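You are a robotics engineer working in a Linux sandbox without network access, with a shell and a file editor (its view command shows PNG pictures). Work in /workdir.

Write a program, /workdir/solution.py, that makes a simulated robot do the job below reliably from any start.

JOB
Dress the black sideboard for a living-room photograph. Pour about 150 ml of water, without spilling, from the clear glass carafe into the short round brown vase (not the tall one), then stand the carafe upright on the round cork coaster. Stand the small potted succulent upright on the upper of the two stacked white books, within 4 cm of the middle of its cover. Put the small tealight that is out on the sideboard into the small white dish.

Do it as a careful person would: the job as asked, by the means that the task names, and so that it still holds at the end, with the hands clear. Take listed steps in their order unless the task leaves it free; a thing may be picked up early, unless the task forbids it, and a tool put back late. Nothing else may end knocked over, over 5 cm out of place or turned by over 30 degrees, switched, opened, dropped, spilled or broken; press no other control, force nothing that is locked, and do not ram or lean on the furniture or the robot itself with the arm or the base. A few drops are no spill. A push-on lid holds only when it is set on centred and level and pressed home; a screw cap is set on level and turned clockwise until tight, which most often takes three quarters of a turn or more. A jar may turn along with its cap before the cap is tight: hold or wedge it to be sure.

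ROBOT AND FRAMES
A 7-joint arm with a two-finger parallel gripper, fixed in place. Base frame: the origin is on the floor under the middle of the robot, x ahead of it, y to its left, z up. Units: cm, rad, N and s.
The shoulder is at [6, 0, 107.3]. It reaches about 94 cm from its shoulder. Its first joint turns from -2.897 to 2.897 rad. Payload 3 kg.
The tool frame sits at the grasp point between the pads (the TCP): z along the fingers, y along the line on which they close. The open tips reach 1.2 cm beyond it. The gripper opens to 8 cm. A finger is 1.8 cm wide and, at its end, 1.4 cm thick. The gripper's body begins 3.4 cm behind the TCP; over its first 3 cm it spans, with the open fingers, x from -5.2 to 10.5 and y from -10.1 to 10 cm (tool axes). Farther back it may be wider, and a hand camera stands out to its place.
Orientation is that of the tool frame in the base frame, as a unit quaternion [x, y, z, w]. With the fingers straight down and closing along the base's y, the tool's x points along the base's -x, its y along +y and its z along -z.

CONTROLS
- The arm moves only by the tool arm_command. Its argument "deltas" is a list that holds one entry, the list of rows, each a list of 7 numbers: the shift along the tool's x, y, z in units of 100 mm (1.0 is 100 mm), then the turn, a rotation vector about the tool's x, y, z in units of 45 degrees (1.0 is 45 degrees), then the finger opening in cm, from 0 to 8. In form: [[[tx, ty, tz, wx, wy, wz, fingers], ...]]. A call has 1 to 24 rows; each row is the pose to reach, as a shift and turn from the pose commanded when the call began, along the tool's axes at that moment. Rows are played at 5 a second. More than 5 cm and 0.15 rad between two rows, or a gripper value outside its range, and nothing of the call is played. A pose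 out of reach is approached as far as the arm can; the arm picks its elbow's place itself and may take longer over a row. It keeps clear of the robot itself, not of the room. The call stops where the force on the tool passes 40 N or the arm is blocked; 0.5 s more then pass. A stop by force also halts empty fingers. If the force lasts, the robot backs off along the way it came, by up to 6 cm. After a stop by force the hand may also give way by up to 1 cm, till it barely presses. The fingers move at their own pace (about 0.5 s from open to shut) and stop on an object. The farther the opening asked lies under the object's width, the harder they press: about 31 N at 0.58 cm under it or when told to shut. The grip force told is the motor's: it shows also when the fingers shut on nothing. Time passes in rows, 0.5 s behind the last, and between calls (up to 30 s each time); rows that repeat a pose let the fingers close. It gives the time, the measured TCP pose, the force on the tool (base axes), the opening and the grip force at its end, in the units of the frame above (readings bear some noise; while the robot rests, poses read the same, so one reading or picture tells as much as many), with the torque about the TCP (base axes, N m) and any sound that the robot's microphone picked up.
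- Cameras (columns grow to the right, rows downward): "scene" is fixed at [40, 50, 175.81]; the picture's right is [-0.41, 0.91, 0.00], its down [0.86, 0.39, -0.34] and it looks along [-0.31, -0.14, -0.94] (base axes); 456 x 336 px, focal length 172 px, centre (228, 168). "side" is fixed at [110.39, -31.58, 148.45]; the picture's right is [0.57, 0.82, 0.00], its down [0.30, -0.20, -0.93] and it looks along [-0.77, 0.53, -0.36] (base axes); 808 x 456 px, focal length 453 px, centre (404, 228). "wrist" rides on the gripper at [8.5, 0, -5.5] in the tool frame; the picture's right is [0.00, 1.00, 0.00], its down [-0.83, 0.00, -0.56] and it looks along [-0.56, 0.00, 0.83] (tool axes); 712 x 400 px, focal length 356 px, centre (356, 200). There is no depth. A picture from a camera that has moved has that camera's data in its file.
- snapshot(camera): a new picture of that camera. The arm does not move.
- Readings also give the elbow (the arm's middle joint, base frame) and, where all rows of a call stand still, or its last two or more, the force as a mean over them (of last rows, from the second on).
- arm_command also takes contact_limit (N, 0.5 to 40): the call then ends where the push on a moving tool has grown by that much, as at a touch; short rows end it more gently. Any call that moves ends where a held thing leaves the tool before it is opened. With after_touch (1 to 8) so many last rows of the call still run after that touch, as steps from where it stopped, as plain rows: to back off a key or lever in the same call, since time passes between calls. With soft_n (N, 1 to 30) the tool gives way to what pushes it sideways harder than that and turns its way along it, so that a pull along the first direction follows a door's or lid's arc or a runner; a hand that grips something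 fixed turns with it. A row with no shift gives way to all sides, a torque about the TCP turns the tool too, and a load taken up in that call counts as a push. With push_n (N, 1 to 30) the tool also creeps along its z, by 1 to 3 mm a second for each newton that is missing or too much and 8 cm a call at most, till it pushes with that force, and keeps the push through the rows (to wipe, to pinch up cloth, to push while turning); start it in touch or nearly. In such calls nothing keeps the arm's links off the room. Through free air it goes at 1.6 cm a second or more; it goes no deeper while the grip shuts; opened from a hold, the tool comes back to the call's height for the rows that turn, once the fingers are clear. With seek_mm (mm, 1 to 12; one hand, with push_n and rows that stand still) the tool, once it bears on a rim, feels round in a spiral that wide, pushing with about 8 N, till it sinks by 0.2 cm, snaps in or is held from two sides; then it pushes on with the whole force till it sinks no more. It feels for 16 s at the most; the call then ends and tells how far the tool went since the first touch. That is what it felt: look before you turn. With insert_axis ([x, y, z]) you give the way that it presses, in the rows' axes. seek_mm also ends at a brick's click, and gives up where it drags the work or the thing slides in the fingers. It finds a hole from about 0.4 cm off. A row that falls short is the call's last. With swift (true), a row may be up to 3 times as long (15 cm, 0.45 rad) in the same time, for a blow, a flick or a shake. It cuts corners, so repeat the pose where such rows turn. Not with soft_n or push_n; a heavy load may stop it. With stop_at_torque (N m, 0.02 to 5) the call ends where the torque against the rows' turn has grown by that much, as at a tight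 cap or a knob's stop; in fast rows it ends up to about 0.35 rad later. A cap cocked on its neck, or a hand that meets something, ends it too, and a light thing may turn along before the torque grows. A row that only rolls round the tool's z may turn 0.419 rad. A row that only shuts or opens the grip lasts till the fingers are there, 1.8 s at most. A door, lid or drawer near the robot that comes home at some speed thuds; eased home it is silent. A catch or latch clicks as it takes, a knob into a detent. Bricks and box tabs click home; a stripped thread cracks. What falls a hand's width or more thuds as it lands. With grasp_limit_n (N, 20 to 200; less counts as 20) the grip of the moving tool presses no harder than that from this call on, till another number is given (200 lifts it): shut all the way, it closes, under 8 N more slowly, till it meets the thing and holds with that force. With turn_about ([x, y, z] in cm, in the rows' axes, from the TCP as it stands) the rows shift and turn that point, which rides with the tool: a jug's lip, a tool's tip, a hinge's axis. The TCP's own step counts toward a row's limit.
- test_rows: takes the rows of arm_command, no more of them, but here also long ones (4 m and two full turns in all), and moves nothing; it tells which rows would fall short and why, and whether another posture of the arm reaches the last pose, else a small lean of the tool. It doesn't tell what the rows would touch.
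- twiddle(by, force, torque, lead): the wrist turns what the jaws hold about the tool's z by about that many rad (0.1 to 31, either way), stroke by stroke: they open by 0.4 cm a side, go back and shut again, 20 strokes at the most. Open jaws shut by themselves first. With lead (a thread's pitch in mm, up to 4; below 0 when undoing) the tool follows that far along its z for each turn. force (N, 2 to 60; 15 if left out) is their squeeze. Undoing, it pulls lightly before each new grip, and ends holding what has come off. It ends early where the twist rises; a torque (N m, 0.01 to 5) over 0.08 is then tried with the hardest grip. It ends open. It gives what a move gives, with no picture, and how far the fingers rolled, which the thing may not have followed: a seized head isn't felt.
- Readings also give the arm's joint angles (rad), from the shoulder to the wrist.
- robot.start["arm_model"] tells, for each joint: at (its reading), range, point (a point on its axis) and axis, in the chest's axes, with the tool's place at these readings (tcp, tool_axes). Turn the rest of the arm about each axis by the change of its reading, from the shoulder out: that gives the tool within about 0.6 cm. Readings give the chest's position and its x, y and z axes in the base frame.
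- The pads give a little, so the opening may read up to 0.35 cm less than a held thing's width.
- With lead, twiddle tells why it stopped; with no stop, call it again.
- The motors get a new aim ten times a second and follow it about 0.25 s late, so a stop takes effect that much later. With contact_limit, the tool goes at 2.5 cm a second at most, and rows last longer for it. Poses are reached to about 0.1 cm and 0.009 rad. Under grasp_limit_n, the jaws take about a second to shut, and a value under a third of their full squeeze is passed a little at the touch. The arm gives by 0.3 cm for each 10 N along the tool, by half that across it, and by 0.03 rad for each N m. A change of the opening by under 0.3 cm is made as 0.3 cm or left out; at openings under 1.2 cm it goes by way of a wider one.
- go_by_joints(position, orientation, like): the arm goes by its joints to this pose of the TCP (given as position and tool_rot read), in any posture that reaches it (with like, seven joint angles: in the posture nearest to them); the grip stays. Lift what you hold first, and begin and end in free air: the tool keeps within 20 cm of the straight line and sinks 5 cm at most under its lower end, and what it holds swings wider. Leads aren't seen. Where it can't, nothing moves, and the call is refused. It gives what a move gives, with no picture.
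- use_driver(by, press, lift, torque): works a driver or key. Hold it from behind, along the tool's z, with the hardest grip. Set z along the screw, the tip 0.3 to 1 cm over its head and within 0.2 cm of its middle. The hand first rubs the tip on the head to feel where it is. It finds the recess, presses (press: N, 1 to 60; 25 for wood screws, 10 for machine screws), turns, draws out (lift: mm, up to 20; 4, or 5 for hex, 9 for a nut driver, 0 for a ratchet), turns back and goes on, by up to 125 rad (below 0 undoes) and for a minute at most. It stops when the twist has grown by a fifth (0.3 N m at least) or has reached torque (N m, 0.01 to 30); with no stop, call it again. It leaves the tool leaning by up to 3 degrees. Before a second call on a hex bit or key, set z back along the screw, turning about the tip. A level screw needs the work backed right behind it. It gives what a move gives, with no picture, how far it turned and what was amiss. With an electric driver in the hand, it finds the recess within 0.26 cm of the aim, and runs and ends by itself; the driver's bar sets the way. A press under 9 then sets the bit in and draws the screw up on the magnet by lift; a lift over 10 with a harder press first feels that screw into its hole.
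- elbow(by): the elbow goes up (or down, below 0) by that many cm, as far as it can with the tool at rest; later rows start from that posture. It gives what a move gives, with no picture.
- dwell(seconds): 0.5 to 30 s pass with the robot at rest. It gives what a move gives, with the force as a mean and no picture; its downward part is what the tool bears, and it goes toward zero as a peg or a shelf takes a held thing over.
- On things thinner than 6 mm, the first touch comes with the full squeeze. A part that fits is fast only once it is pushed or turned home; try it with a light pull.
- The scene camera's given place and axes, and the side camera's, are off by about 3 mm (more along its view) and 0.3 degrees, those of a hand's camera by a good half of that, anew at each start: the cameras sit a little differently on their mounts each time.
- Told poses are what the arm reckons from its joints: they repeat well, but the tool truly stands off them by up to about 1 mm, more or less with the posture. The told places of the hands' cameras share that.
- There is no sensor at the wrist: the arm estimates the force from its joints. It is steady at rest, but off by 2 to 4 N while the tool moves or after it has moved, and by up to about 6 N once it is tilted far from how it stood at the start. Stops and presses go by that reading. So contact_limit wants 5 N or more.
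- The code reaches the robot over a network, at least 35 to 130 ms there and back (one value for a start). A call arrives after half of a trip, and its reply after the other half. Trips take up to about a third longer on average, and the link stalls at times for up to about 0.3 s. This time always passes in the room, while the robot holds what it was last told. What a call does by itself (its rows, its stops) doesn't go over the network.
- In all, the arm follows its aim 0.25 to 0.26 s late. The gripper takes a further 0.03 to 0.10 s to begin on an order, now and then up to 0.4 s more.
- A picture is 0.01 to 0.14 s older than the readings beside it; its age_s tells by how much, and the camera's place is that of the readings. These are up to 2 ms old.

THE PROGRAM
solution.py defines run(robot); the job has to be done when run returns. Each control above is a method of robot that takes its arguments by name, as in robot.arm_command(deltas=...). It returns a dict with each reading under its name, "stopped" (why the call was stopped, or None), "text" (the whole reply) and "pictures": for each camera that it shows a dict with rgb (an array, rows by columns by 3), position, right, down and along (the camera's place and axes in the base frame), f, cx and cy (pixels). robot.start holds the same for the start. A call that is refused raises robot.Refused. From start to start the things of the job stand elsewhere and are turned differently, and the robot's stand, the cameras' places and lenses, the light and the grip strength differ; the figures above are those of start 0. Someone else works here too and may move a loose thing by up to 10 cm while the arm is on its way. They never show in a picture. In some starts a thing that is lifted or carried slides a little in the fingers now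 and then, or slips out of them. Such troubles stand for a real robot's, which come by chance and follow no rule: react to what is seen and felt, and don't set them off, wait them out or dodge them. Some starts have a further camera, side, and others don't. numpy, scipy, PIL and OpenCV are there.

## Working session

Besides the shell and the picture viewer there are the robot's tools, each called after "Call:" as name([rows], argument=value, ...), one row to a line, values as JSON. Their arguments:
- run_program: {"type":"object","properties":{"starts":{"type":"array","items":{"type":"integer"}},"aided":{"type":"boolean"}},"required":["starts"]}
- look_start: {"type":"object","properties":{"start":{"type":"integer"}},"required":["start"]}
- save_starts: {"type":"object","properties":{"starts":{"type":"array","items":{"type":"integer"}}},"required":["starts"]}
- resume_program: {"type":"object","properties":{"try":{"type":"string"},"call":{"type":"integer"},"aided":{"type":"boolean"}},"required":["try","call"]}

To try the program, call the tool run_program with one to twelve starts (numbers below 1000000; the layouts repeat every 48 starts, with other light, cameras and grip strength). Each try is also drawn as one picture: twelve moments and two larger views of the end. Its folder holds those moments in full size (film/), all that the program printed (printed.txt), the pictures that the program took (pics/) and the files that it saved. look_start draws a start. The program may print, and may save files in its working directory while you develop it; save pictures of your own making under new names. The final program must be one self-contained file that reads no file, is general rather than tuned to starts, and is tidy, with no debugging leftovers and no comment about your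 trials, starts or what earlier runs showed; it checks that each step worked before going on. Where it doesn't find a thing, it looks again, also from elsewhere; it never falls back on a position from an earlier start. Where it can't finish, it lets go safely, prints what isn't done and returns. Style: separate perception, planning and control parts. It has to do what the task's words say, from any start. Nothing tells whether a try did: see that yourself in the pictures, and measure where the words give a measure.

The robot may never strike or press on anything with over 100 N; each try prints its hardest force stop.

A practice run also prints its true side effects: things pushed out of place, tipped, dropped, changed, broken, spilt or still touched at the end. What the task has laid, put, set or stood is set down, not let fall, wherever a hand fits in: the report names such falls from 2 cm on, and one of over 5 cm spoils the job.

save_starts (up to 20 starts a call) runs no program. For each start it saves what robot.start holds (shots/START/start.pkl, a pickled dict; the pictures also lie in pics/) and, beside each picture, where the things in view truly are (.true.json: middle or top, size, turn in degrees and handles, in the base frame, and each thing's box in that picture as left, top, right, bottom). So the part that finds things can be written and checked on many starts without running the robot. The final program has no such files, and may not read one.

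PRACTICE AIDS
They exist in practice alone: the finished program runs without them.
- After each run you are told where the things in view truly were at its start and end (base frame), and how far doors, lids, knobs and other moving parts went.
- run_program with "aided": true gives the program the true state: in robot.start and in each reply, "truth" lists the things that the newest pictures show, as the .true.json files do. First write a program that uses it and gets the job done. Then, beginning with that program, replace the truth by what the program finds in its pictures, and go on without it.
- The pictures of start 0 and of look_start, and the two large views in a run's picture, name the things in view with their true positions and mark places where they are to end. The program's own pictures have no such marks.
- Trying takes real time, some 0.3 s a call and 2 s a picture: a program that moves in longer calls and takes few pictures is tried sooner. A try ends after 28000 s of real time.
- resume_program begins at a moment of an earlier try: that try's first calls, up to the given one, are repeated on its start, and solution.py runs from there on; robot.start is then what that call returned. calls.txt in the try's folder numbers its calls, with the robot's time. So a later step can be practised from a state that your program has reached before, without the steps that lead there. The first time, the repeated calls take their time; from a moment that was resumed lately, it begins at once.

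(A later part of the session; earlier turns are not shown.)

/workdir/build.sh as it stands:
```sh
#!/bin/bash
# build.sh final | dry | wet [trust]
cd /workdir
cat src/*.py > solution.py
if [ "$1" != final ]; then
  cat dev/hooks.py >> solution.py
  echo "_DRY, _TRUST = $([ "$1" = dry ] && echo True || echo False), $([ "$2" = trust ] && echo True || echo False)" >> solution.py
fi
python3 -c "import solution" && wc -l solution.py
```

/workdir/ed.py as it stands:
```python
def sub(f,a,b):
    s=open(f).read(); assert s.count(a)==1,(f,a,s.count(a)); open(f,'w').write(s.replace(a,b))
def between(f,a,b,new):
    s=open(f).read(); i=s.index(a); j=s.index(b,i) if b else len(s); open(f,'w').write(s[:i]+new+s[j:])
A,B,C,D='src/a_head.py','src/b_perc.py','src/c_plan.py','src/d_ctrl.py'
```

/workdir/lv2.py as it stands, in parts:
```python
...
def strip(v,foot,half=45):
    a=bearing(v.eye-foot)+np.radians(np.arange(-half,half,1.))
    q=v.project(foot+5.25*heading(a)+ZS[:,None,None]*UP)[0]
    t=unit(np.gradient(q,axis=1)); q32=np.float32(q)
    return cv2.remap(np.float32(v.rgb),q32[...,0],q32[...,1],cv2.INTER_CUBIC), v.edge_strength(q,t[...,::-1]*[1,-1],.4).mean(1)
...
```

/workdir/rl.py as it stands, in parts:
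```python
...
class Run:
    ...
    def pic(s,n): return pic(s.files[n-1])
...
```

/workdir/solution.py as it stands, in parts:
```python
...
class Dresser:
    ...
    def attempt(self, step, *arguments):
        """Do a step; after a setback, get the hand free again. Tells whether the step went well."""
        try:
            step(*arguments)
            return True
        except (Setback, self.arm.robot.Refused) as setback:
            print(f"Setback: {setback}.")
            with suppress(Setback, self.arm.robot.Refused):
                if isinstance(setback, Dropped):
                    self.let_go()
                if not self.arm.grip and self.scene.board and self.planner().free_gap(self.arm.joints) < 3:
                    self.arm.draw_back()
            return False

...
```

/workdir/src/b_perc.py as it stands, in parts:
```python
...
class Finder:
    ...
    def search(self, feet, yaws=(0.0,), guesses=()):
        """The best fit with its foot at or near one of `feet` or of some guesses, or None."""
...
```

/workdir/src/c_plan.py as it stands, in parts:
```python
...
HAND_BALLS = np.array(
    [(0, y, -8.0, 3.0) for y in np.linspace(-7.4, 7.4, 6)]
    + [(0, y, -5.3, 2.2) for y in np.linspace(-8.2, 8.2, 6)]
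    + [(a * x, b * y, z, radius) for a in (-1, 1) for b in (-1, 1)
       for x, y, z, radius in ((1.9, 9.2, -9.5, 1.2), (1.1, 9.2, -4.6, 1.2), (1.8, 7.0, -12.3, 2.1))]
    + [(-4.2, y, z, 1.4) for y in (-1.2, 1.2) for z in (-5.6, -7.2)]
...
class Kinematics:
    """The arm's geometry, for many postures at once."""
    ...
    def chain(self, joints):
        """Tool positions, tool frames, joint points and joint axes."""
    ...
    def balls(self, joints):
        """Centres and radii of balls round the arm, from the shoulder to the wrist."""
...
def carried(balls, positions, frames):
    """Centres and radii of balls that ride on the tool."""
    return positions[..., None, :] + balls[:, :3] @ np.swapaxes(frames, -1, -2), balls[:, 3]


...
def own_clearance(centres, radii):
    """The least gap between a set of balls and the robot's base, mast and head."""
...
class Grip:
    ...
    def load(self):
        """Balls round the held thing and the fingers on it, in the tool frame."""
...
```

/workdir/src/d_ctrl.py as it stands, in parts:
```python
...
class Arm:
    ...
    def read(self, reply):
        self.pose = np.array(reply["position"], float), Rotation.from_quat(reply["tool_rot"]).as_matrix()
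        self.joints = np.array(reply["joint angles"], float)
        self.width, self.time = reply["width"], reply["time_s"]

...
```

Call:
run_program(starts=[110,119,122,123,124,125,126,127,129,130], aided=true)

```text
start 110: the program ran to its end; ended at 308 s after 258 calls; force stops 0; side effects: none; picture: runs/019_start110/film.png
truly, at the start (base frame, cm): carafe middle [49.0, 11.4, 110.8], turned 160.0 degrees; round vase middle [50.9, 66.9, 106.7], turned 22.0 degrees; coaster middle [68.0, 17.6, 98.5], turned 0.0 degrees; succulent middle [57.6, -8.9, 103.4], turned 80.0 degrees; travel guide middle [54.9, 42.6, 102.7], turned -86.0 degrees; tealight middle [45.2, -23.5, 99.0], turned 14.0 degrees; trinket dish middle [73.4, 1.8, 99.4], turned 69.0 degrees
truly, at the end (base frame, cm): carafe middle [68.1, 17.6, 111.4], turned 141.0 degrees; round vase middle [50.9, 66.9, 106.7], turned 22.0 degrees; coaster middle [68.0, 17.6, 98.5], turned 0.0 degrees; succulent middle [54.8, 42.7, 109.4], turned 131.0 degrees; travel guide middle [54.9, 42.6, 102.7], turned -86.0 degrees; tealight middle [73.2, 1.9, 99.8], turned 62.0 degrees; trinket dish middle [73.4, 1.8, 99.4], turned 69.0 degrees
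truly, parts that move: travel guide cover turns from 0 (shut) to 178 (open) degrees: -0 at the start, -0 to -0 on the way, -0 at the end; gardening book cover turns from 0 (shut) to 178 (open) degrees: -0 at the start, -0 to -0 on the way, -0 at the end; radio volume knob turns from 0 (shut) to 270 (open) degrees: 0 at the start, 0 to 0 on the way, 0 at the end; radio tuning knob turns from 0 (shut) to 270 (open) degrees: 0 at the start, 0 to 0 on the way, 0 at the end; top drawer slides from 0 (shut) to 300 (open) mm: 0 at the start, 0 to 0 on the way, 0 at the end
                                                                                                                                                                                                                                                                                                                                                                                                                                                                                                                                                                                                                                                                                                                                                                                                                                                                                                                                                                                                                                                                                                                                                                                                                                                                                                                                                                                                                                                                                                                                                                                                                                                                                                                                                                                                                                                                                                  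                                                                                                                                                                                                                                                                                                                                                                                                                                                                                                                                                                                                           22s go off; 69s took w7.11; 183s poured 155; 232s took w7.75; 276s took w3.72 END 306s

start 119: the program ran to its end; ended at 328 s after 284 calls; force stops 0; side effects: none; picture: runs/019_start119/film.png
truly, at the start (base frame, cm): carafe middle [31.6, 32.2, 110.8], turned 31.0 degrees; round vase middle [5.2, 80.8, 106.7], turned -31.0 degrees; coaster middle [48.4, 53.5, 98.5], turned 135.0 degrees; succulent middle [52.8, 13.6, 103.4], turned -17.0 degrees; travel guide middle [21.5, 63.9, 102.7], turned -41.0 degrees; tealight middle [44.1, 36.4, 99.0], turned -174.0 degrees; trinket dish middle [58.4, 43.3, 99.4], turned 15.0 degrees
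truly, at the end (base frame, cm): carafe middle [48.4, 53.3, 111.4], turned 94.0 degrees; round vase middle [5.2, 80.8, 106.7], turned -31.0 degrees; coaster middle [48.4, 53.5, 98.5], turned 135.0 degrees; succulent middle [21.4, 64.0, 109.4], turned 3.0 degrees; travel guide middle [21.5, 63.9, 102.7], turned -41.0 degrees; tealight middle [58.4, 43.2, 99.8], turned -179.0 degrees; trinket dish middle [58.4, 43.3, 99.4], turned 15.0 degrees
truly, parts that move: travel guide cover turns from 0 (shut) to 178 (open) degrees: -0 at the start, -0 to -0 on the way, -0 at the end; gardening book cover turns from 0 (shut) to 178 (open) degrees: -0 at the start, -0 to -0 on the way, -0 at the end; top drawer slides from 0 (shut) to 300 (open) mm: 0 at the start, 0 to 0 on the way, 0 at the end; radio volume knob turns from 0 (shut) to 270 (open) degrees: 0 at the start, 0 to 0 on the way, 0 at the end; radio tuning knob turns from 0 (shut) to 270 (open) degrees: 0 at the start, 0 to 0 on the way, 0 at the end
                                                                                                                                                                                                                                                                                                                                                                                                                                                                                                                                                                                                                                                                                                                                                                                                                                                                                                                                                                                                                                                                                                                                                                                                                                                                                                                                                                                                                                 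                                                                                                                                                                                                                                                                                                                                                                                                                                                                                                                                                                                                                                                                                                                                                                                                                                                                              20s go refused; 20s go refused; 20s go refused; 20s go refused; 32s go refused; 51s go off; 90s took w6.97; 199s poured 154; 242s TRUE succulent [52.8, 13.6, 103.4]->[45.4, 16.7, 103.4]; 242s ! take: the succulent is not where it was; 258s took w7.72; 304s took w3.72 END 326s

start 122: the program ran to its end; ended at 295 s after 265 calls; force stops 0; side effects: none; picture: runs/019_start122/film.png
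truly, at the start (base frame, cm): carafe middle [32.0, 29.6, 110.8], turned 140.0 degrees; round vase middle [5.0, 66.3, 106.7], turned 47.0 degrees; coaster middle [53.2, 47.8, 98.5], turned 105.0 degrees; succulent middle [47.7, 17.8, 103.4], turned 80.0 degrees; travel guide middle [24.2, 53.4, 102.7], turned -41.0 degrees; tealight middle [78.1, -0.7, 99.0], turned -2.0 degrees; trinket dish middle [69.1, 31.0, 99.4], turned 178.0 degrees
truly, at the end (base frame, cm): carafe middle [52.9, 47.7, 111.4], turned 116.0 degrees; round vase middle [5.0, 66.3, 106.7], turned 47.0 degrees; coaster middle [53.2, 47.8, 98.5], turned 105.0 degrees; succulent middle [24.0, 53.6, 109.4], turned 142.0 degrees; travel guide middle [24.2, 53.4, 102.7], turned -41.0 degrees; tealight middle [68.9, 31.1, 99.8], turned -6.0 degrees; trinket dish middle [69.0, 31.1, 99.4], turned 178.0 degrees
truly, parts that move: travel guide cover turns from 0 (shut) to 178 (open) degrees: -0 at the start, -0 to -0 on the way, -0 at the end; gardening book cover turns from 0 (shut) to 178 (open) degrees: -0 at the start, -0 to -0 on the way, -0 at the end; top drawer slides from 0 (shut) to 300 (open) mm: 0 at the start, 0 to 0 on the way, 0 at the end; radio volume knob turns from 0 (shut) to 270 (open) degrees: 0 at the start, 0 to 0 on the way, 0 at the end; radio tuning knob turns from 0 (shut) to 270 (open) degrees: 0 at the start, 0 to 0 on the way, 0 at the end
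                                                                                                                                                                                                                                                                                                                                                                                                                                                                                                                                                                                                                                                                                                                                                                                                                                                                                                                                                                                                                                                                                                                                                                                                                                                                                                                                                                                                                                                                                                                                                                                                                                                                                                                                                                                                                                                                                                                                                                                                                                                                                                                                                                                                                                                                                                                                                                                                                                                                             19s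 go refused; 19s go refused; 25s go off; 57s took w7.02; 168s poured 150; 221s took w7.74; 268s took w3.68 END 294s

start 123: the program ran to its end; ended at 276 s after 245 calls; force stops 0; side effects: none; picture: runs/019_start123/film.png
truly, at the start (base frame, cm): carafe middle [39.2, 35.1, 110.8], turned 17.0 degrees; round vase middle [18.3, 76.7, 106.7], turned 34.0 degrees; coaster middle [46.3, 55.9, 98.5], turned -96.0 degrees; succulent middle [53.3, 25.4, 103.4], turned 153.0 degrees; travel guide middle [26.1, 51.5, 102.7], turned -41.0 degrees; tealight middle [64.6, 21.0, 99.0], turned -90.0 degrees; trinket dish middle [69.1, 32.0, 99.4], turned 153.0 degrees
truly, at the end (base frame, cm): carafe middle [46.5, 56.1, 111.4], turned 47.0 degrees; round vase middle [18.3, 76.7, 106.7], turned 34.0 degrees; coaster middle [46.3, 55.9, 98.5], turned -96.0 degrees; succulent middle [26.1, 51.5, 109.4], turned -166.0 degrees; travel guide middle [26.1, 51.5, 102.7], turned -41.0 degrees; tealight middle [68.9, 31.8, 99.8], turned 23.0 degrees; trinket dish middle [69.1, 32.0, 99.4], turned 153.0 degrees
truly, parts that move: travel guide cover turns from 0 (shut) to 178 (open) degrees: -0 at the start, -0 to -0 on the way, -0 at the end; gardening book cover turns from 0 (shut) to 178 (open) degrees: -0 at the start, -0 to -0 on the way, -0 at the end
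                                                                                                                                                                                                                                                                                                                                                                                                                                                                                                                                                                                                                                                                                                                                                                                                                                                                                                                                                                                                                                                                                                                                                                                                                                                                                                                                                                                                                                                                                                                                                                                                                                                                                                                                                                                                                                                                                                                                                                                                                                                                                                                                                                                                                                                                                                                                                                                                                                                                                                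            51s took w7.07; 147s poured 157; 178s go off; 201s took w7.72; 245s took w3.72 END 275s

start 124: the program ran to its end; ended at 316 s after 284 calls; force stops 0; side effects: none; picture: runs/019_start124/film.png
truly, at the start (base frame, cm): carafe middle [25.9, 37.8, 110.8], turned 45.0 degrees; round vase middle [12.0, 85.5, 106.7], turned 46.0 degrees; coaster middle [46.4, 47.8, 98.5], turned 4.0 degrees; succulent middle [32.9, 23.8, 103.4], turned 161.0 degrees; travel guide middle [11.7, 58.9, 102.7], turned -41.0 degrees; tealight middle [46.4, 14.0, 99.0], turned -133.0 degrees; trinket dish middle [59.7, 38.7, 99.4], turned 13.0 degrees
truly, at the end (base frame, cm): carafe middle [47.0, 47.4, 111.4], turned 78.0 degrees; round vase middle [12.0, 85.5, 106.7], turned 46.0 degrees; coaster middle [46.4, 47.8, 98.5], turned 4.0 degrees; succulent middle [11.7, 58.9, 109.4], turned -126.0 degrees; travel guide middle [11.7, 58.9, 102.7], turned -41.0 degrees; tealight middle [59.6, 38.6, 99.8], turned -143.0 degrees; trinket dish middle [59.7, 38.7, 99.4], turned 13.0 degrees
truly, parts that move: radio tuning knob turns from 0 (shut) to 270 (open) degrees: 0 at the start, 0 to 0 on the way, 0 at the end; travel guide cover turns from 0 (shut) to 178 (open) degrees: -0 at the start, -0 to -0 on the way, -0 at the end; gardening book cover turns from 0 (shut) to 178 (open) degrees: -0 at the start, -0 to -0 on the way, -0 at the end; radio volume knob turns from 0 (shut) to 270 (open) degrees: 0 at the start, 0 to 0 on the way, 0 at the end; top drawer slides from 0 (shut) to 300 (open) mm: 0 at the start, 0 to 0 on the way, 0 at the end
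                                                                                                                                                                                                                                                                                                                                                                                                                                                                                                                                                                                                                                                                                                                                                                                                                                                                                                                                                                                                                                                                                                                                                                                                                                                                                                                                                                                                                                                                                                                                                                                                                                                                                                                                                                                                                                                                                                                                                                                                                                                                                                                                                                                                                                                                                     0s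 go refused; 8s saw tall vase #5 NONE; 26s go off; 35s go off; 35s saw tall vase #19 NONE; 35s go refused; 35s go refused; 35s go refused; 35s go refused; 35s go refused; 42s saw tall vase #32 NONE; 45s saw tall vase #35 NONE; 72s took w7.1; 171s poured 148; 231s took w7.73; 280s took w3.71 END 315s

start 125: the program ran to its end; ended at 341 s after 283 calls; force stops 0; side effects: none; picture: runs/019_start125/film.png
truly, at the start (base frame, cm): carafe middle [38.8, 24.8, 110.8], turned 45.0 degrees; round vase middle [17.1, 72.2, 106.7], turned -142.0 degrees; coaster middle [51.6, 37.5, 98.5], turned 45.0 degrees; succulent middle [54.3, 9.0, 103.4], turned 114.0 degrees; travel guide middle [24.6, 45.9, 102.7], turned -41.0 degrees; tealight middle [76.9, -6.8, 99.0], turned 172.0 degrees; trinket dish middle [71.1, 23.0, 99.4], turned -64.0 degrees
truly, at the end (base frame, cm): carafe middle [51.5, 37.8, 111.4], turned 62.0 degrees; round vase middle [17.1, 72.2, 106.7], turned -142.0 degrees; coaster middle [51.5, 37.5, 98.5], turned 45.0 degrees; succulent middle [24.6, 45.8, 109.4], turned 128.0 degrees; travel guide middle [24.6, 45.9, 102.7], turned -41.0 degrees; tealight middle [71.1, 22.9, 99.8], turned -161.0 degrees; trinket dish middle [71.1, 23.0, 99.4], turned -64.0 degrees
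truly, parts that move: travel guide cover turns from 0 (shut) to 178 (open) degrees: -0 at the start, -0 to -0 on the way, -0 at the end; gardening book cover turns from 0 (shut) to 178 (open) degrees: -0 at the start, -0 to -0 on the way, -0 at the end; top drawer slides from 0 (shut) to 300 (open) mm: 0 at the start, 0 to 0 on the way, 0 at the end; radio volume knob turns from 0 (shut) to 270 (open) degrees: 0 at the start, 0 to 0 on the way, 0 at the end; radio tuning knob turns from 0 (shut) to 270 (open) degrees: 0 at the start, 0 to 0 on the way, 0 at the end
                                                                                                                                                                                                                                                                                                                                                                                                                                                                                                                                                                                                                                                                                                                                                                                                                                                                                                                                                                                                                                                                                                                                                                                                                                                                                                                                                                                                                                                                                                                                                                                                                                                                                                                                                                                                                                                                                                  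                                                                                                                                                                                                                                                                                                                                                                                                                     46s took w6.96; 152s poured 155; 205s took w7.73; 207s ! carry: the succulent slipped out of the fingers; 216s go off; 233s took w7.73; 281s took w3.72; 286s ! carry: the tealight slipped out of the fingers; 290s ! look_at: the tealight moved; 308s took w3.72 END 339s

start 126: the program ran to its end; ended at 303 s after 247 calls; force stops 0; side effects: none; picture: runs/019_start126/film.png
truly, at the start (base frame, cm): carafe middle [30.8, 26.7, 110.8], turned -165.0 degrees; round vase middle [5.1, 73.1, 106.7], turned 140.0 degrees; coaster middle [46.6, 49.1, 98.5], turned -162.0 degrees; succulent middle [42.6, 19.0, 103.4], turned 44.0 degrees; travel guide middle [19.8, 55.2, 102.7], turned -41.0 degrees; tealight middle [59.5, 7.1, 99.0], turned -162.0 degrees; trinket dish middle [53.0, 33.7, 99.4], turned -33.0 degrees
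truly, at the end (base frame, cm): carafe middle [46.6, 48.8, 111.4], turned -105.0 degrees; round vase middle [5.1, 73.1, 106.7], turned 140.0 degrees; coaster middle [46.6, 49.2, 98.5], turned -162.0 degrees; succulent middle [19.8, 55.4, 109.4], turned 63.0 degrees; travel guide middle [19.8, 55.2, 102.7], turned -41.0 degrees; tealight middle [53.1, 33.6, 99.8], turned -149.0 degrees; trinket dish middle [53.0, 33.7, 99.4], turned -32.0 degrees
truly, parts that move: travel guide cover turns from 0 (shut) to 178 (open) degrees: -0 at the start, -0 to -0 on the way, -0 at the end; gardening book cover turns from 0 (shut) to 178 (open) degrees: -0 at the start, -0 to -0 on the way, -0 at the end; top drawer slides from 0 (shut) to 300 (open) mm: 0 at the start, 0 to 0 on the way, 0 at the end; radio volume knob turns from 0 (shut) to 270 (open) degrees: 0 at the start, 0 to 0 on the way, 0 at the end; radio tuning knob turns from 0 (shut) to 270 (open) degrees: 0 at the start, 0 to 0 on the way, 0 at the end
                                                                                                                                                                                                                                                                                                                                                                                                                                                                                                                                                                                                                                                                                                                                                                                                                                                                                                                                                                                                                                                                                                                                                                                                                                                                                                                                                                                                                            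                                                                                                                                                                                                                                                                                                                                                                                                                                                                                                                                                                                                                                                                                                                                                                                                                                                                                                                                                                21s go refused; 54s took w7.1; 160s poured 154; 204s TRUE succulent [42.6, 19.0, 103.4]->[47.6, 24.6, 103.4]; 204s ! take: the succulent is not where it was; 226s took w7.71; 274s took w3.72 END 302s

start 127: the program ran to its end; ended at 437 s after 366 calls; force stops 0; side effects: none; picture: runs/019_start127/film.png
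truly, at the start (base frame, cm): carafe middle [35.8, 27.6, 110.8], turned 171.0 degrees; round vase middle [3.4, 65.8, 106.7], turned 121.0 degrees; coaster middle [44.3, 40.0, 98.5], turned 139.0 degrees; succulent middle [57.6, 12.6, 103.4], turned 158.0 degrees; travel guide middle [24.2, 53.3, 102.7], turned -41.0 degrees; tealight middle [68.8, 22.1, 99.0], turned 63.0 degrees; trinket dish middle [58.0, 32.1, 99.4], turned 39.0 degrees
truly, at the end (base frame, cm): carafe middle [44.3, 40.0, 111.4], turned 141.0 degrees; round vase middle [3.4, 65.8, 106.7], turned 120.0 degrees; coaster middle [44.3, 40.0, 98.5], turned 139.0 degrees; succulent middle [24.2, 53.2, 109.4], turned -159.0 degrees; travel guide middle [24.2, 53.3, 102.7], turned -41.0 degrees; tealight middle [58.0, 32.1, 99.8], turned 114.0 degrees; trinket dish middle [58.0, 32.1, 99.4], turned 39.0 degrees
truly, parts that move: travel guide cover turns from 0 (shut) to 178 (open) degrees: -0 at the start, -0 to -0 on the way, -0 at the end; gardening book cover turns from 0 (shut) to 178 (open) degrees: -0 at the start, -0 to -0 on the way, -0 at the end; radio volume knob turns from 0 (shut) to 270 (open) degrees: 0 at the start, 0 to 0 on the way, 0 at the end; top drawer slides from 0 (shut) to 300 (open) mm: 0 at the start, 0 to 0 on the way, 0 at the end; radio tuning knob turns from 0 (shut) to 270 (open) degrees: 0 at the start, 0 to 0 on the way, 0 at the end
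                                                                                                                                                                                                                                                                                                                                                                                                                                                                                                                                                                                                                                                     19s go refused; 19s go refused; 27s go off; 46s FORCE [-5.7, -0.7, 8.9] take; 46s go off; 48s FORCE [-5.6, -0.8, 8.8] take; 51s FORCE [-7.5, -1.4, 10.1] take; 55s FORCE [-6.1, -0.7, 9.6] take; 58s FORCE [-7.0, -1.4, 8.8] close_on; 60s FORCE [-6.9, -1.2, 8.5] close_on; 60s took w6.95; 64s ! carry: the carafe slid in the fingers; 78s FORCE [-6.2, -2.5, 10.1] release; 80s FORCE [-6.0, 0.9, 11.1] release; 84s FORCE [-6.8, 0.0, 9.3] release; 86s FORCE [-6.5, -0.7, 9.3] release; 88s FORCE [-8.1, 0.7, 7.2] look_at; 88s go off; 96s FORCE [-8.2, -0.1, 9.2] take; 98s FORCE [-8.3, -0.1, 9.1] take; 101s FORCE [-7.8, -0.7, 9.7] take; 105s FORCE [-7.1, -0.6, 9.7] take; 108s FORCE [-7.1, -0.6, 9.3] close_on; 109s FORCE [-7.3, 0.3, 8.9] close_on; 109s took w7.13; 113s ! carry: the carafe slid in the fingers; 128s FORCE [-7.8, -0.8, 10.8] release; 128s TRUE carafe [39.6, 26.8, 110.9]->[39.7, 27.1, 110.8]; 131s FORCE [-8.0, 0.7, 8.6] release; 133s FORCE [-7.4, -0.6, 9.8] release; 136s FORCE [-6.4, 0.6, 7.7] look_at; 138s FORCE [-7.5, 0.2, 7.4] look_at; 148s FORCE [-7.1, -0.7, 10.6] take; 150s FORCE [-7.2, -0.5, 10.5] take; 153s FORCE [-7.2, 0.1, 9.9] take; 156s FORCE [-8.2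, 0.2, 9.5] take; 160s FORCE [-7.3, 0.6, 9.4] close_on; 161s FORCE [-7.3, 0.4, 9.4] close_on; 161s took w7.09; 262s poured 150; 285s FORCE [-8.4, 0.6, 9.4] release; 288s FORCE [-8.3, 0.1, 9.9] release; 290s FORCE [-8.5, 0.0, 10.3] release; 290s go refused; 294s FORCE [-8.8, -0.5, 11.4] look_at; 294s go off; 298s FORCE [-9.3, -2.7, 11.4] look_at; 301s FORCE [-8.4, -0.2, 11.6] look_at; 303s FORCE [-6.6, -0.2, 8.2] look_at; 307s FORCE [-7.6, 0.3, 8.2] take; 323s took w7.7; 365s TRUE tealight [68.8, 22.1, 99.0]->[75.2, 28.8, 99.0]; 365s saw tealight #134 q0.60 e[-1.27 -1.13]; 365s ! take: the tealight is not where it was; 380s ! take: the tealight is not where it was; 403s took w3.74 END 436s

start 129: the program ran to its end; ended at 330 s after 277 calls; force stops 0; side effects: none; picture: runs/019_start129/film.png
truly, at the start (base frame, cm): carafe middle [43.4, -13.1, 110.8], turned -171.0 degrees; round vase middle [45.2, 42.4, 106.7], turned -168.0 degrees; coaster middle [68.2, -12.9, 98.5], turned -37.0 degrees; succulent middle [42.1, -30.5, 103.4], turned 73.0 degrees; travel guide middle [54.9, 18.1, 102.7], turned -86.0 degrees; tealight middle [57.2, -30.5, 99.0], turned -85.0 degrees; trinket dish middle [70.5, -28.9, 99.4], turned -164.0 degrees
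truly, at the end (base frame, cm): carafe middle [68.5, -13.2, 111.4], turned 154.0 degrees; round vase middle [45.2, 42.4, 106.7], turned -168.0 degrees; coaster middle [68.1, -12.9, 98.5], turned -37.0 degrees; succulent middle [54.9, 18.3, 109.4], turned 104.0 degrees; travel guide middle [54.9, 18.1, 102.7], turned -86.0 degrees; tealight middle [70.5, -29.0, 99.8], turned -4.0 degrees; trinket dish middle [70.5, -28.9, 99.4], turned -164.0 degrees
truly, parts that move: travel guide cover turns from 0 (shut) to 178 (open) degrees: -0 at the start, -0 to -0 on the way, -0 at the end; gardening book cover turns from 0 (shut) to 178 (open) degrees: -0 at the start, -0 to -0 on the way, -0 at the end; top drawer slides from 0 (shut) to 300 (open) mm: 0 at the start, 0 to 0 on the way, 0 at the end; radio volume knob turns from 0 (shut) to 270 (open) degrees: 0 at the start, 0 to 0 on the way, 0 at the end; radio tuning knob turns from 0 (shut) to 270 (open) degrees: 0 at the start, 0 to 0 on the way, 0 at the end
                                                                                                                                                                                                                                                                                                                                                                                                                                                                                                                                                                                                                                                                                                                                                                                                                                                                                                                                                                                                                                                                                                                                                                                                                                                                                                                                                                                                                        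                                                                                                                                                                                                                                                                                                                                                                                                                                                                                                                                                                                                                                                                                                                                                                                                                                                                                                                                                                                                                                                                                  35s go refused; 62s took w7.1; 190s poured 155; 243s took w7.72; 295s took w3.72 END 328s

start 130: the program ran to its end; ended at 326 s after 261 calls; force stops 0; side effects: none; picture: runs/019_start130/film.png
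truly, at the start (base frame, cm): carafe middle [43.4, 33.8, 110.8], turned 77.0 degrees; round vase middle [19.0, 75.7, 106.7], turned -57.0 degrees; coaster middle [59.3, 47.9, 98.5], turned -13.0 degrees; succulent middle [60.6, 22.7, 103.4], turned 97.0 degrees; travel guide middle [30.7, 53.9, 102.7], turned -41.0 degrees; tealight middle [49.0, 16.5, 99.0], turned 80.0 degrees; trinket dish middle [71.0, 38.7, 99.4], turned -130.0 degrees
truly, at the end (base frame, cm): carafe middle [59.5, 47.4, 111.4], turned 98.0 degrees; round vase middle [19.0, 75.7, 106.7], turned -57.0 degrees; coaster middle [59.3, 47.9, 98.5], turned -13.0 degrees; succulent middle [30.7, 53.8, 109.4], turned 140.0 degrees; travel guide middle [30.7, 53.9, 102.7], turned -41.0 degrees; tealight middle [71.1, 38.5, 99.8], turned 29.0 degrees; trinket dish middle [71.0, 38.7, 99.4], turned -130.0 degrees
truly, parts that move: travel guide cover turns from 0 (shut) to 178 (open) degrees: -0 at the start, -0 to -0 on the way, -0 at the end; gardening book cover turns from 0 (shut) to 178 (open) degrees: -0 at the start, -0 to -0 on the way, -0 at the end; top drawer slides from 0 (shut) to 300 (open) mm: 0 at the start, 0 to 0 on the way, 0 at the end; radio volume knob turns from 0 (shut) to 270 (open) degrees: 0 at the start, 0 to 0 on the way, 0 at the end; radio tuning knob turns from 0 (shut) to 270 (open) degrees: 0 at the start, 0 to 0 on the way, 0 at the end
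                                                                                                                                                                                                                                                                                                                                                                                                                                                                                                                                                                                                                                                                                                                                                                                                                                                                                                                                                                                                                                                                                                                                                                                                                                                                                                                                                                                                                                                                                                                                                                                                                                                                                                                                                                                                                                                                                                                                                                                                                                                                                                                                                                                                                                                                                                                                                                                                                                                                                                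                           55s took w7.1; 190s poured 162; 249s took w7.75; 299s took w3.7 END 324s
```

```bash
cd /workdir && export OMP_NUM_THREADS=1 OPENBLAS_NUM_THREADS=1; grep -h REFUSED runs/019_*/printed.txt | sort | uniq -c | cut -c1-400; python3 lv2.py runs/019_start*; grep -n "tall vase\|> seek\|> look_at\|> take" runs/019_start124/printed.txt | head -30; O=1 python3 rl.py 2 0.9 019_start124 1 2 3 19 32 35
```

```text
     18 REFUSED it found no way there; nothing moved
019_start110 band 4.23 (4) -> 2.35 (9) drop 1.87 = 162 ml | top drop 1.58 = 136 ml
019_start119 band 4.20 (2) -> 2.27 (6) drop 1.92 = 167 ml | top drop 1.86 = 161 ml
019_start122 band 3.42 (3) -> 1.79 (5) drop 1.63 = 141 ml | top drop 1.85 = 160 ml
019_start123 band 4.63 (5) -> 2.89 (8) drop 1.74 = 151 ml | top drop 1.54 = 133 ml
019_start124 band 3.97 (2) -> 2.13 (9) drop 1.84 = 160 ml | top drop 1.59 = 138 ml
019_start125 band 4.17 (2) -> 2.36 (11) drop 1.81 = 157 ml | top drop 1.44 = 125 ml
019_start126 band 5.00 (2) -> 3.12 (7) drop 1.89 = 163 ml | top drop 1.94 = 168 ml
019_start127 band 4.59 (2) -> 2.83 (8) drop 1.76 = 152 ml | top drop 1.92 = 166 ml
019_start129 band 3.48 (3) -> 1.61 (11) drop 1.86 = 161 ml | top drop 2.13 = 185 ml
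019_start130 band 3.69 (5) -> 1.82 (7) drop 1.87 = 162 ml | top drop 1.80 = 156 ml
18:8s saw tall vase #5 NONE
23:8s > seek
24:8s > look_at
41:29s > seek
42:29s > look_at
52:35s saw tall vase #19 NONE
53:35s > look_at
83:42s saw tall vase #32 NONE
84:42s > look_at
89:45s saw tall vase #35 NONE
90:45s > look_at
95:  seen tall vase [-17.5   89.39  98.2 ] 0 q0.46 err None
96:48s > take
332:203s > seek
333:203s > look_at
345:210s > take
386:252s > seek
387:252s > look_at
394:254s > take
440:308s > seek
441:308s > look_at
458:                                                                                                                                                                                                                                                                                                                                                                                                                                                                                                                                                                                                                                                                                                                                                                                                                                                                                                                                                                                                                                                                                                                                                                                                                                                                                                                                                                                                                                                                                                                                                                                                                                                                                                                                                                                                                                                                                                                                                 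                                                                                                                                                                                                                                                                                                                                                                                                                                                                                                                                                                                                                                                    0s go refused; 8s saw tall vase #5 NONE; 26s go off; 35s go off; 35s saw tall vase #19 NONE; 35s go refused; 35s go refused; 35s go refused; 35s go refused; 35s go refused; 42s saw tall vase #32 NONE; 45s saw tall vase #35 NONE; 72s took w7.1; 171s poured 148; 231s took w7.73; 280s took w3.71 END 315s
```

View /workdir/v/a.jpg

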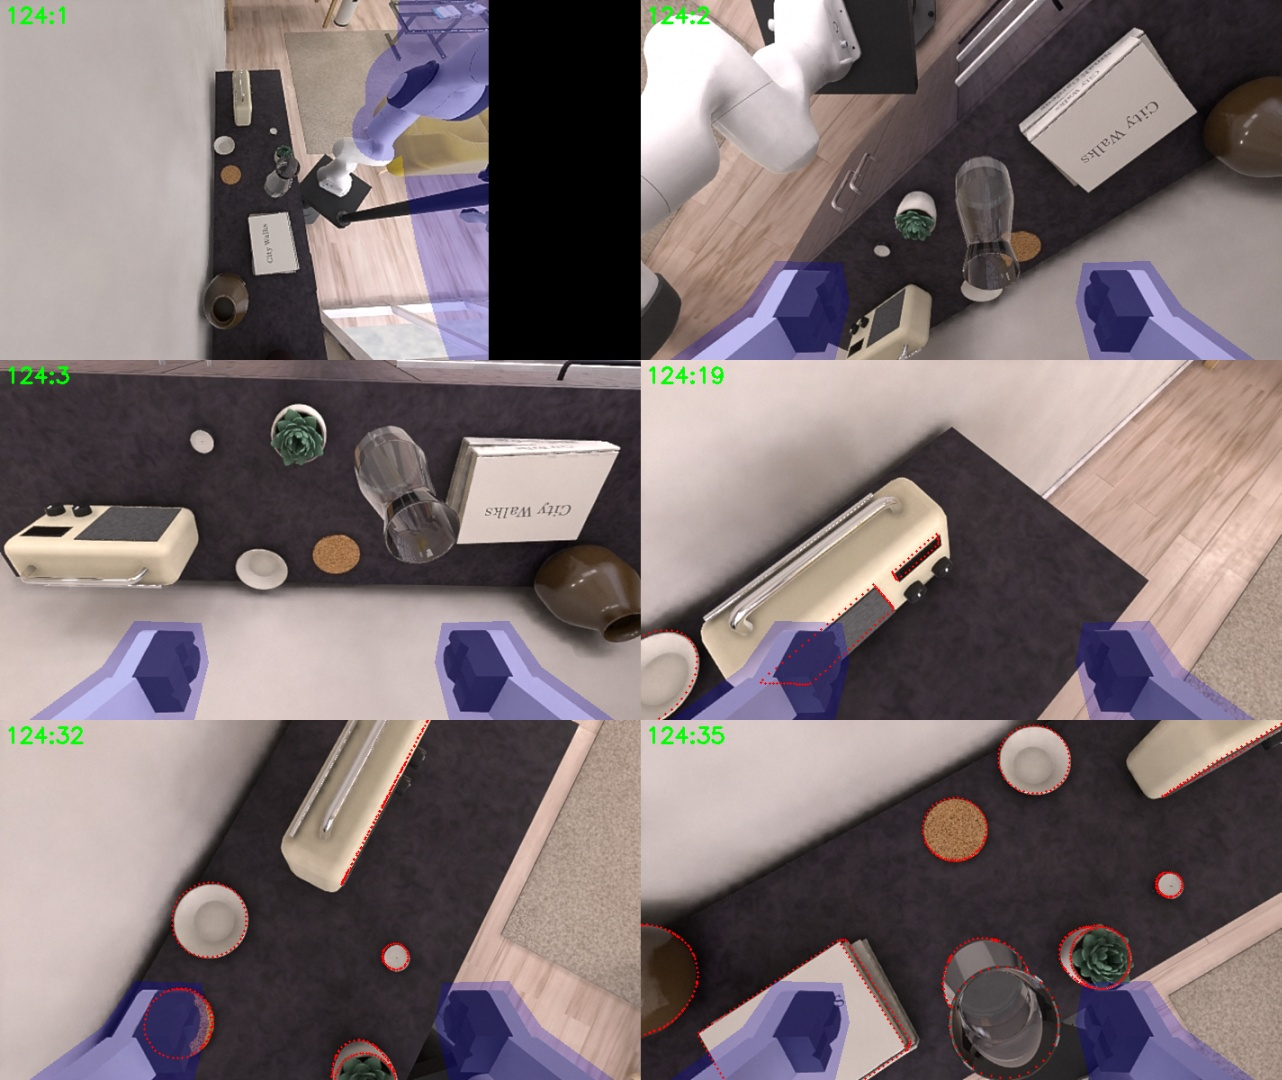

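```bash
cd /workdir && export OMP_NUM_THREADS=1 OPENBLAS_NUM_THREADS=1 && cat > t34.py <<'E'
from rl import *
import re
kin=Kinematics(load(0)[0])
seen=set()
def allballs(q):
    c,r=kin.balls(q); h,hr=carried(HAND_BALLS,*kin.chain(q)[:2]); return np.concatenate([c,h],1),np.r_[r,hr]
for d in sorted(glob.glob('runs/01[3-9]_*')):
    L=open(d+'/printed.txt').read().split('\n'); eye=np.array(json.load(open(d+'/pics/000_scene.json')).get('position',[0,0,0])) if 0 else np.array(pic(d+'/pics/000_scene.png')['position'])
    q=None; near=99
    for i,l in enumerate(L):
        m=re.search(r' q \[(.*?)\]',l)
        if m:
            q=np.array(m.group(1).split(),float); c,r=allballs(q[None]); near=min(near,(np.linalg.norm(c-eye,axis=-1)-r).min())
        if re.match(r'\d+s go refused$',l):
            g=np.array(L[i+1].strip('[] ').split(),float)
            k=(d,tuple(q.round(1)))
            if k in seen: continue
            seen.add(k)
            P=np.linspace(q,g,12); c,r=allballs(P); tcp=kin.chain(P)[0]
            print(d[5:],'q',q.round(1),'g',g.round(1),'tcp',tcp[-1].round(),'cam gap %.0f'%(np.linalg.norm(c-eye,axis=-1)-r).min(),'own %.0f'%own_clearance(c[:,2:],r[2:]).min(),'sink %.0f'%(min(tcp[0,2],tcp[-1,2])-tcp[:,2].min()))
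    if near<3: print('   ',d,'eye',eye,'nearest',round(near,1))
E
python3 t34.py | cut -c1-220 | tail -60
```

```text
015_start62 q [ 1.1 -0.4 -0.7  1.7  0.6  2.2  0.4] g [ 0.6 -0.5 -1.5  2.1  1.3  2.2  0.9] tcp [ 38. -21. 133.] cam gap 20 own 12 sink 0
015_start77 q [ 0.6 -0.2 -0.1  1.6 -1.1  2.6 -0.8] g [ 1.6 -0.6 -0.1  2.1 -1.4  2.4 -1.2] tcp [ 30.  17. 143.] cam gap 28 own 7 sink 0
016_start81 q [ 0.3 -0.1 -0.5  1.4  0.6  2.2  0.7] g [-0.2 -0.2 -1.   1.8  1.3  2.4  1.5] tcp [ 30. -24. 144.] cam gap 6 own 13 sink 0
016_start83 q [ 0.4 -0.2 -0.3  2.4 -2.2  0.9 -0.8] g [ 0.9 -1.  -0.1  2.3 -2.2  1.3 -1.3] tcp [ 36.   0. 161.] cam gap 40 own 7 sink 0
017_start98 q [ 1.1 -0.5 -0.1  1.7 -0.7  2.2 -0.1] g [ 1.6 -1.1 -0.2  2.7 -1.7  1.8 -0.9] tcp [ 34.  16. 134.] cam gap 25 own 6 sink 0
017_start99 q [ 1.1  0.3 -0.2  0.6  0.9  2.3  1.1] g [ 1.2  0.4 -0.   0.6  1.4  1.6  2. ] tcp [ 11.  62. 160.] cam gap 11 own 12 sink 0
018_start112 q [ 0.8 -0.5 -0.7  1.7  0.2  1.8  0.6] g [ 0.4 -0.9 -1.   1.8  1.   2.2  1.6] tcp [ 22. -21. 149.] cam gap 19 own 12 sink 0
018_start113 q [ 1.3 -0.3 -0.3  1.1  0.5  2.4 -0. ] g [ 1.2 -0.1 -0.2  1.4  0.9  1.8  0.8] tcp [ 13.  49. 147.] cam gap 23 own 7 sink 0
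018_start113 q [ 0.1  0.5 -0.8  0.6  1.   3.   0.3] g [ 0.6  0.3 -0.4  1.1  1.2  2.1  0.9] tcp [ 50.  35. 140.] cam gap 59 own 12 sink 1
018_start119 q [ 1.3 -0.3 -0.3  1.1  0.4  2.4 -0. ] g [ 1.3  0.  -0.2  1.2  0.9  1.8  0.8] tcp [ 11.  53. 147.] cam gap 61 own 6 sink 0
018_start119 q [ 1.1  0.1 -0.6  0.6  1.1  2.8  0.1] g [ 1.2  0.2 -0.3  1.   1.2  2.   0.9] tcp [ 19.  52. 151.] cam gap 66 own 11 sink 0
019_start119 q [ 1.3 -0.3 -0.3  1.1  0.4  2.4 -0. ] g [ 1.3  0.  -0.2  1.2  0.9  1.8  0.8] tcp [ 11.  53. 147.] cam gap 61 own 6 sink 0
019_start119 q [ 1.2  0.1 -0.6  0.6  1.   2.8  0.1] g [ 1.2  0.2 -0.3  1.   1.2  2.   0.8] tcp [ 18.  52. 152.] cam gap 66 own 10 sink 0
019_start122 q [ 1.3 -0.3 -0.3  1.1  0.5  2.4 -0. ] g [ 1.3 -0.1 -0.2  1.4  0.9  1.8  0.7] tcp [ 12.  48. 147.] cam gap 12 own 7 sink 0
019_start124 q [ 2.1 -0.2 -0.2  1.2 -0.1  2.2  1.9] g [ 1.6 -0.4 -0.   1.4 -0.   2.2 -0. ] tcp [  6.  30. 148.] cam gap 34 own -3 sink 0
019_start124 q [ 0.9 -0.7 -0.7  2.3 -1.1  0.6 -2.4] g [ 0.8 -1.2 -0.2  2.7 -0.6  0.6 -2.7] tcp [ 39.  14. 133.] cam gap 57 own 12 sink 0
019_start126 q [ 0.1 -0.2  0.   1.3  0.6  1.9  0.9] g [0.9 0.  0.  1.3 1.3 1.5 1.8] tcp [ 21.  56. 152.] cam gap 24 own 8 sink 0
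019_start127 q [ 1.3 -0.3 -0.3  1.1  0.4  2.4 -0. ] g [ 1.3 -0.1 -0.2  1.4  0.9  1.8  0.7] tcp [ 12.  49. 147.] cam gap 20 own 7 sink 0
019_start127 q [ 0.5 -0.3 -0.2  2.6  1.8  1.3  0.8] g [ 0.6 -1.2 -0.3  2.2  1.5  1.6  1.6] tcp [ 13.  13. 158.] cam gap 51 own 7 sink 0
019_start129 q [ 0.3 -0.1 -0.5  1.4  0.6  2.2  0.7] g [-0.2 -0.2 -1.   1.8  1.3  2.4  1.5] tcp [ 30. -24. 144.] cam gap 22 own 13 sink 0
```

```bash
cd /workdir && export OMP_NUM_THREADS=1 OPENBLAS_NUM_THREADS=1 && cat > t35.py <<'E'
from rl import *
from collections import Counter
rows=[]
for s in range(36):
    st=load(s)[0]; P=st['pictures']
    rows.append((tuple(np.round(st['chest position'],0)),P['wrist']['rgb'].shape,round(P['wrist']['f'])))
    print(s,np.round(st['position']),np.round(P['scene']['position']),round(P['scene']['f']),end=' | ' if s%2==0 else '\n')
print(Counter(rows))
E
python3 t35.py; ./build.sh final; python3 - <<'E'
import ast,re,collections
src=open('/workdir/solution.py').read(); t=ast.parse(src)
names=[n.name for n in ast.walk(t) if isinstance(n,(ast.FunctionDef,ast.ClassDef))]+[x.id for n in ast.walk(t) if isinstance(n,(ast.Assign,ast.AnnAssign)) for tt in (n.targets if isinstance(n,ast.Assign) else [n.target]) for x in ast.walk(tt) if isinstance(x,ast.Name)]+[a.name for n in ast.walk(t) if isinstance(n,ast.ImportFrom) for a in n.names]
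print([n for n in set(names) if len(re.findall(r'\b'+n+r'\b',src))<2])
for f in ast.walk(t):
    if isinstance(f,ast.FunctionDef):
        st={x.id for x in ast.walk(f) if isinstance(x,ast.Name) and isinstance(x.ctx,ast.Store)}|{a.arg for a in f.args.args}; ld={x.id for x in ast.walk(f) if isinstance(x,ast.Name) and isinstance(x.ctx,ast.Load)}
        if st-ld-{'_'}: print(f.name,st-ld)
E
```

```text
0 [ 19.  28. 145.] [ 40.  50. 176.] 172 | 1 [ 29. -16. 147.] [ 22.  50. 176.] 158
2 [  3.  49. 136.] [ 22.  50. 176.] 153 | 3 [ 37.  10. 139.] [ 40.  50. 176.] 153
4 [ 45.   1. 143.] [ 22.  50. 176.] 153 | 5 [  4.  41. 142.] [ 22.  65. 176.] 188
6 [ 40.  -9. 142.] [  5. -65. 176.] 153 | 7 [  9.  40. 139.] [ 40.  50. 176.] 174
8 [  7.  33. 146.] [ 22.  65. 176.] 153 | 9 [ 29.  17. 148.] [ 22.  65. 176.] 153
10 [ 31.  27. 141.] [ 40.  50. 176.] 163 | 11 [ 11.  40. 142.] [ 40. -50. 176.] 213
12 [ 34. -22. 141.] [ 40. -50. 176.] 224 | 13 [ 45.   8. 142.] [ 40.  50. 176.] 175
14 [ 29. -18. 148.] [ 40. -65. 176.] 236 | 15 [ 30.  24. 142.] [ 40. -50. 176.] 232
16 [ 30.  41. 139.] [  5. -50. 176.] 197 | 17 [ 26.  22. 146.] [ 22.  50. 176.] 153
18 [  8.  44. 139.] [ 22.  65. 176.] 202 | 19 [ 38.   8. 146.] [ 40. -50. 176.] 197
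20 [  5.  33. 142.] [ 22.  50. 176.] 153 | 21 [ 21.  27. 148.] [ 22.  50. 176.] 174
22 [ 33. -25. 144.] [ 40. -65. 176.] 188 | 23 [ 17.  29. 146.] [ 40. -50. 176.] 189
24 [ 38.  14. 146.] [  5.  65. 176.] 182 | 25 [ 37. -12. 146.] [ 22.  65. 176.] 172
26 [ 43.  -1. 139.] [  5.  50. 176.] 153 | 27 [ 39.  14. 146.] [ 40.  50. 176.] 153
28 [ 42.  24. 140.] [ 22.  50. 176.] 153 | 29 [ 48.  17. 138.] [  5.  50. 176.] 190
30 [  9.  32. 147.] [ 22.  65. 176.] 153 | 31 [ 27.  34. 143.] [ 40.  50. 176.] 209
32 [ 30.  16. 148.] [  5.  65. 176.] 227 | 33 [ 39.  -5. 141.] [ 22.  50. 176.] 201
34 [ 25.  23. 148.] [ 40.  50. 176.] 153 | 35 [ 42.   1. 140.] [ 22. -50. 160.] 177
Counter({((np.float64(0.0), np.float64(-0.0), np.float64(107.0)), (400, 712, 3), 356): 36})
1743 solution.py
[]
```

```bash
cd /workdir && cat > e1.py <<'E'
from ed import *
sub(D,'''        """Do a step; after a setback, get the hand free again. Tells whether the step went well."""
        try:
            step(*arguments)
            return True
        except (Setback, self.arm.robot.Refused) as setback:
''','''        """Do a step; whatever goes wrong in it, get the hand free again. Tells whether the step went well."""
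        try:
            step(*arguments)
            return True
        except Exception as setback:
''')
E
python3 e1.py; ./build.sh final; awk 'length>120' solution.py; grep -n -i "truth\|open(\|pickle\|debug\|trial" solution.py; md5sum solution.py; cp solution.py v/final_v1.py
```

```text
1743 solution.py
afa115301b4318573d33a62659d9820a  solution.py
```

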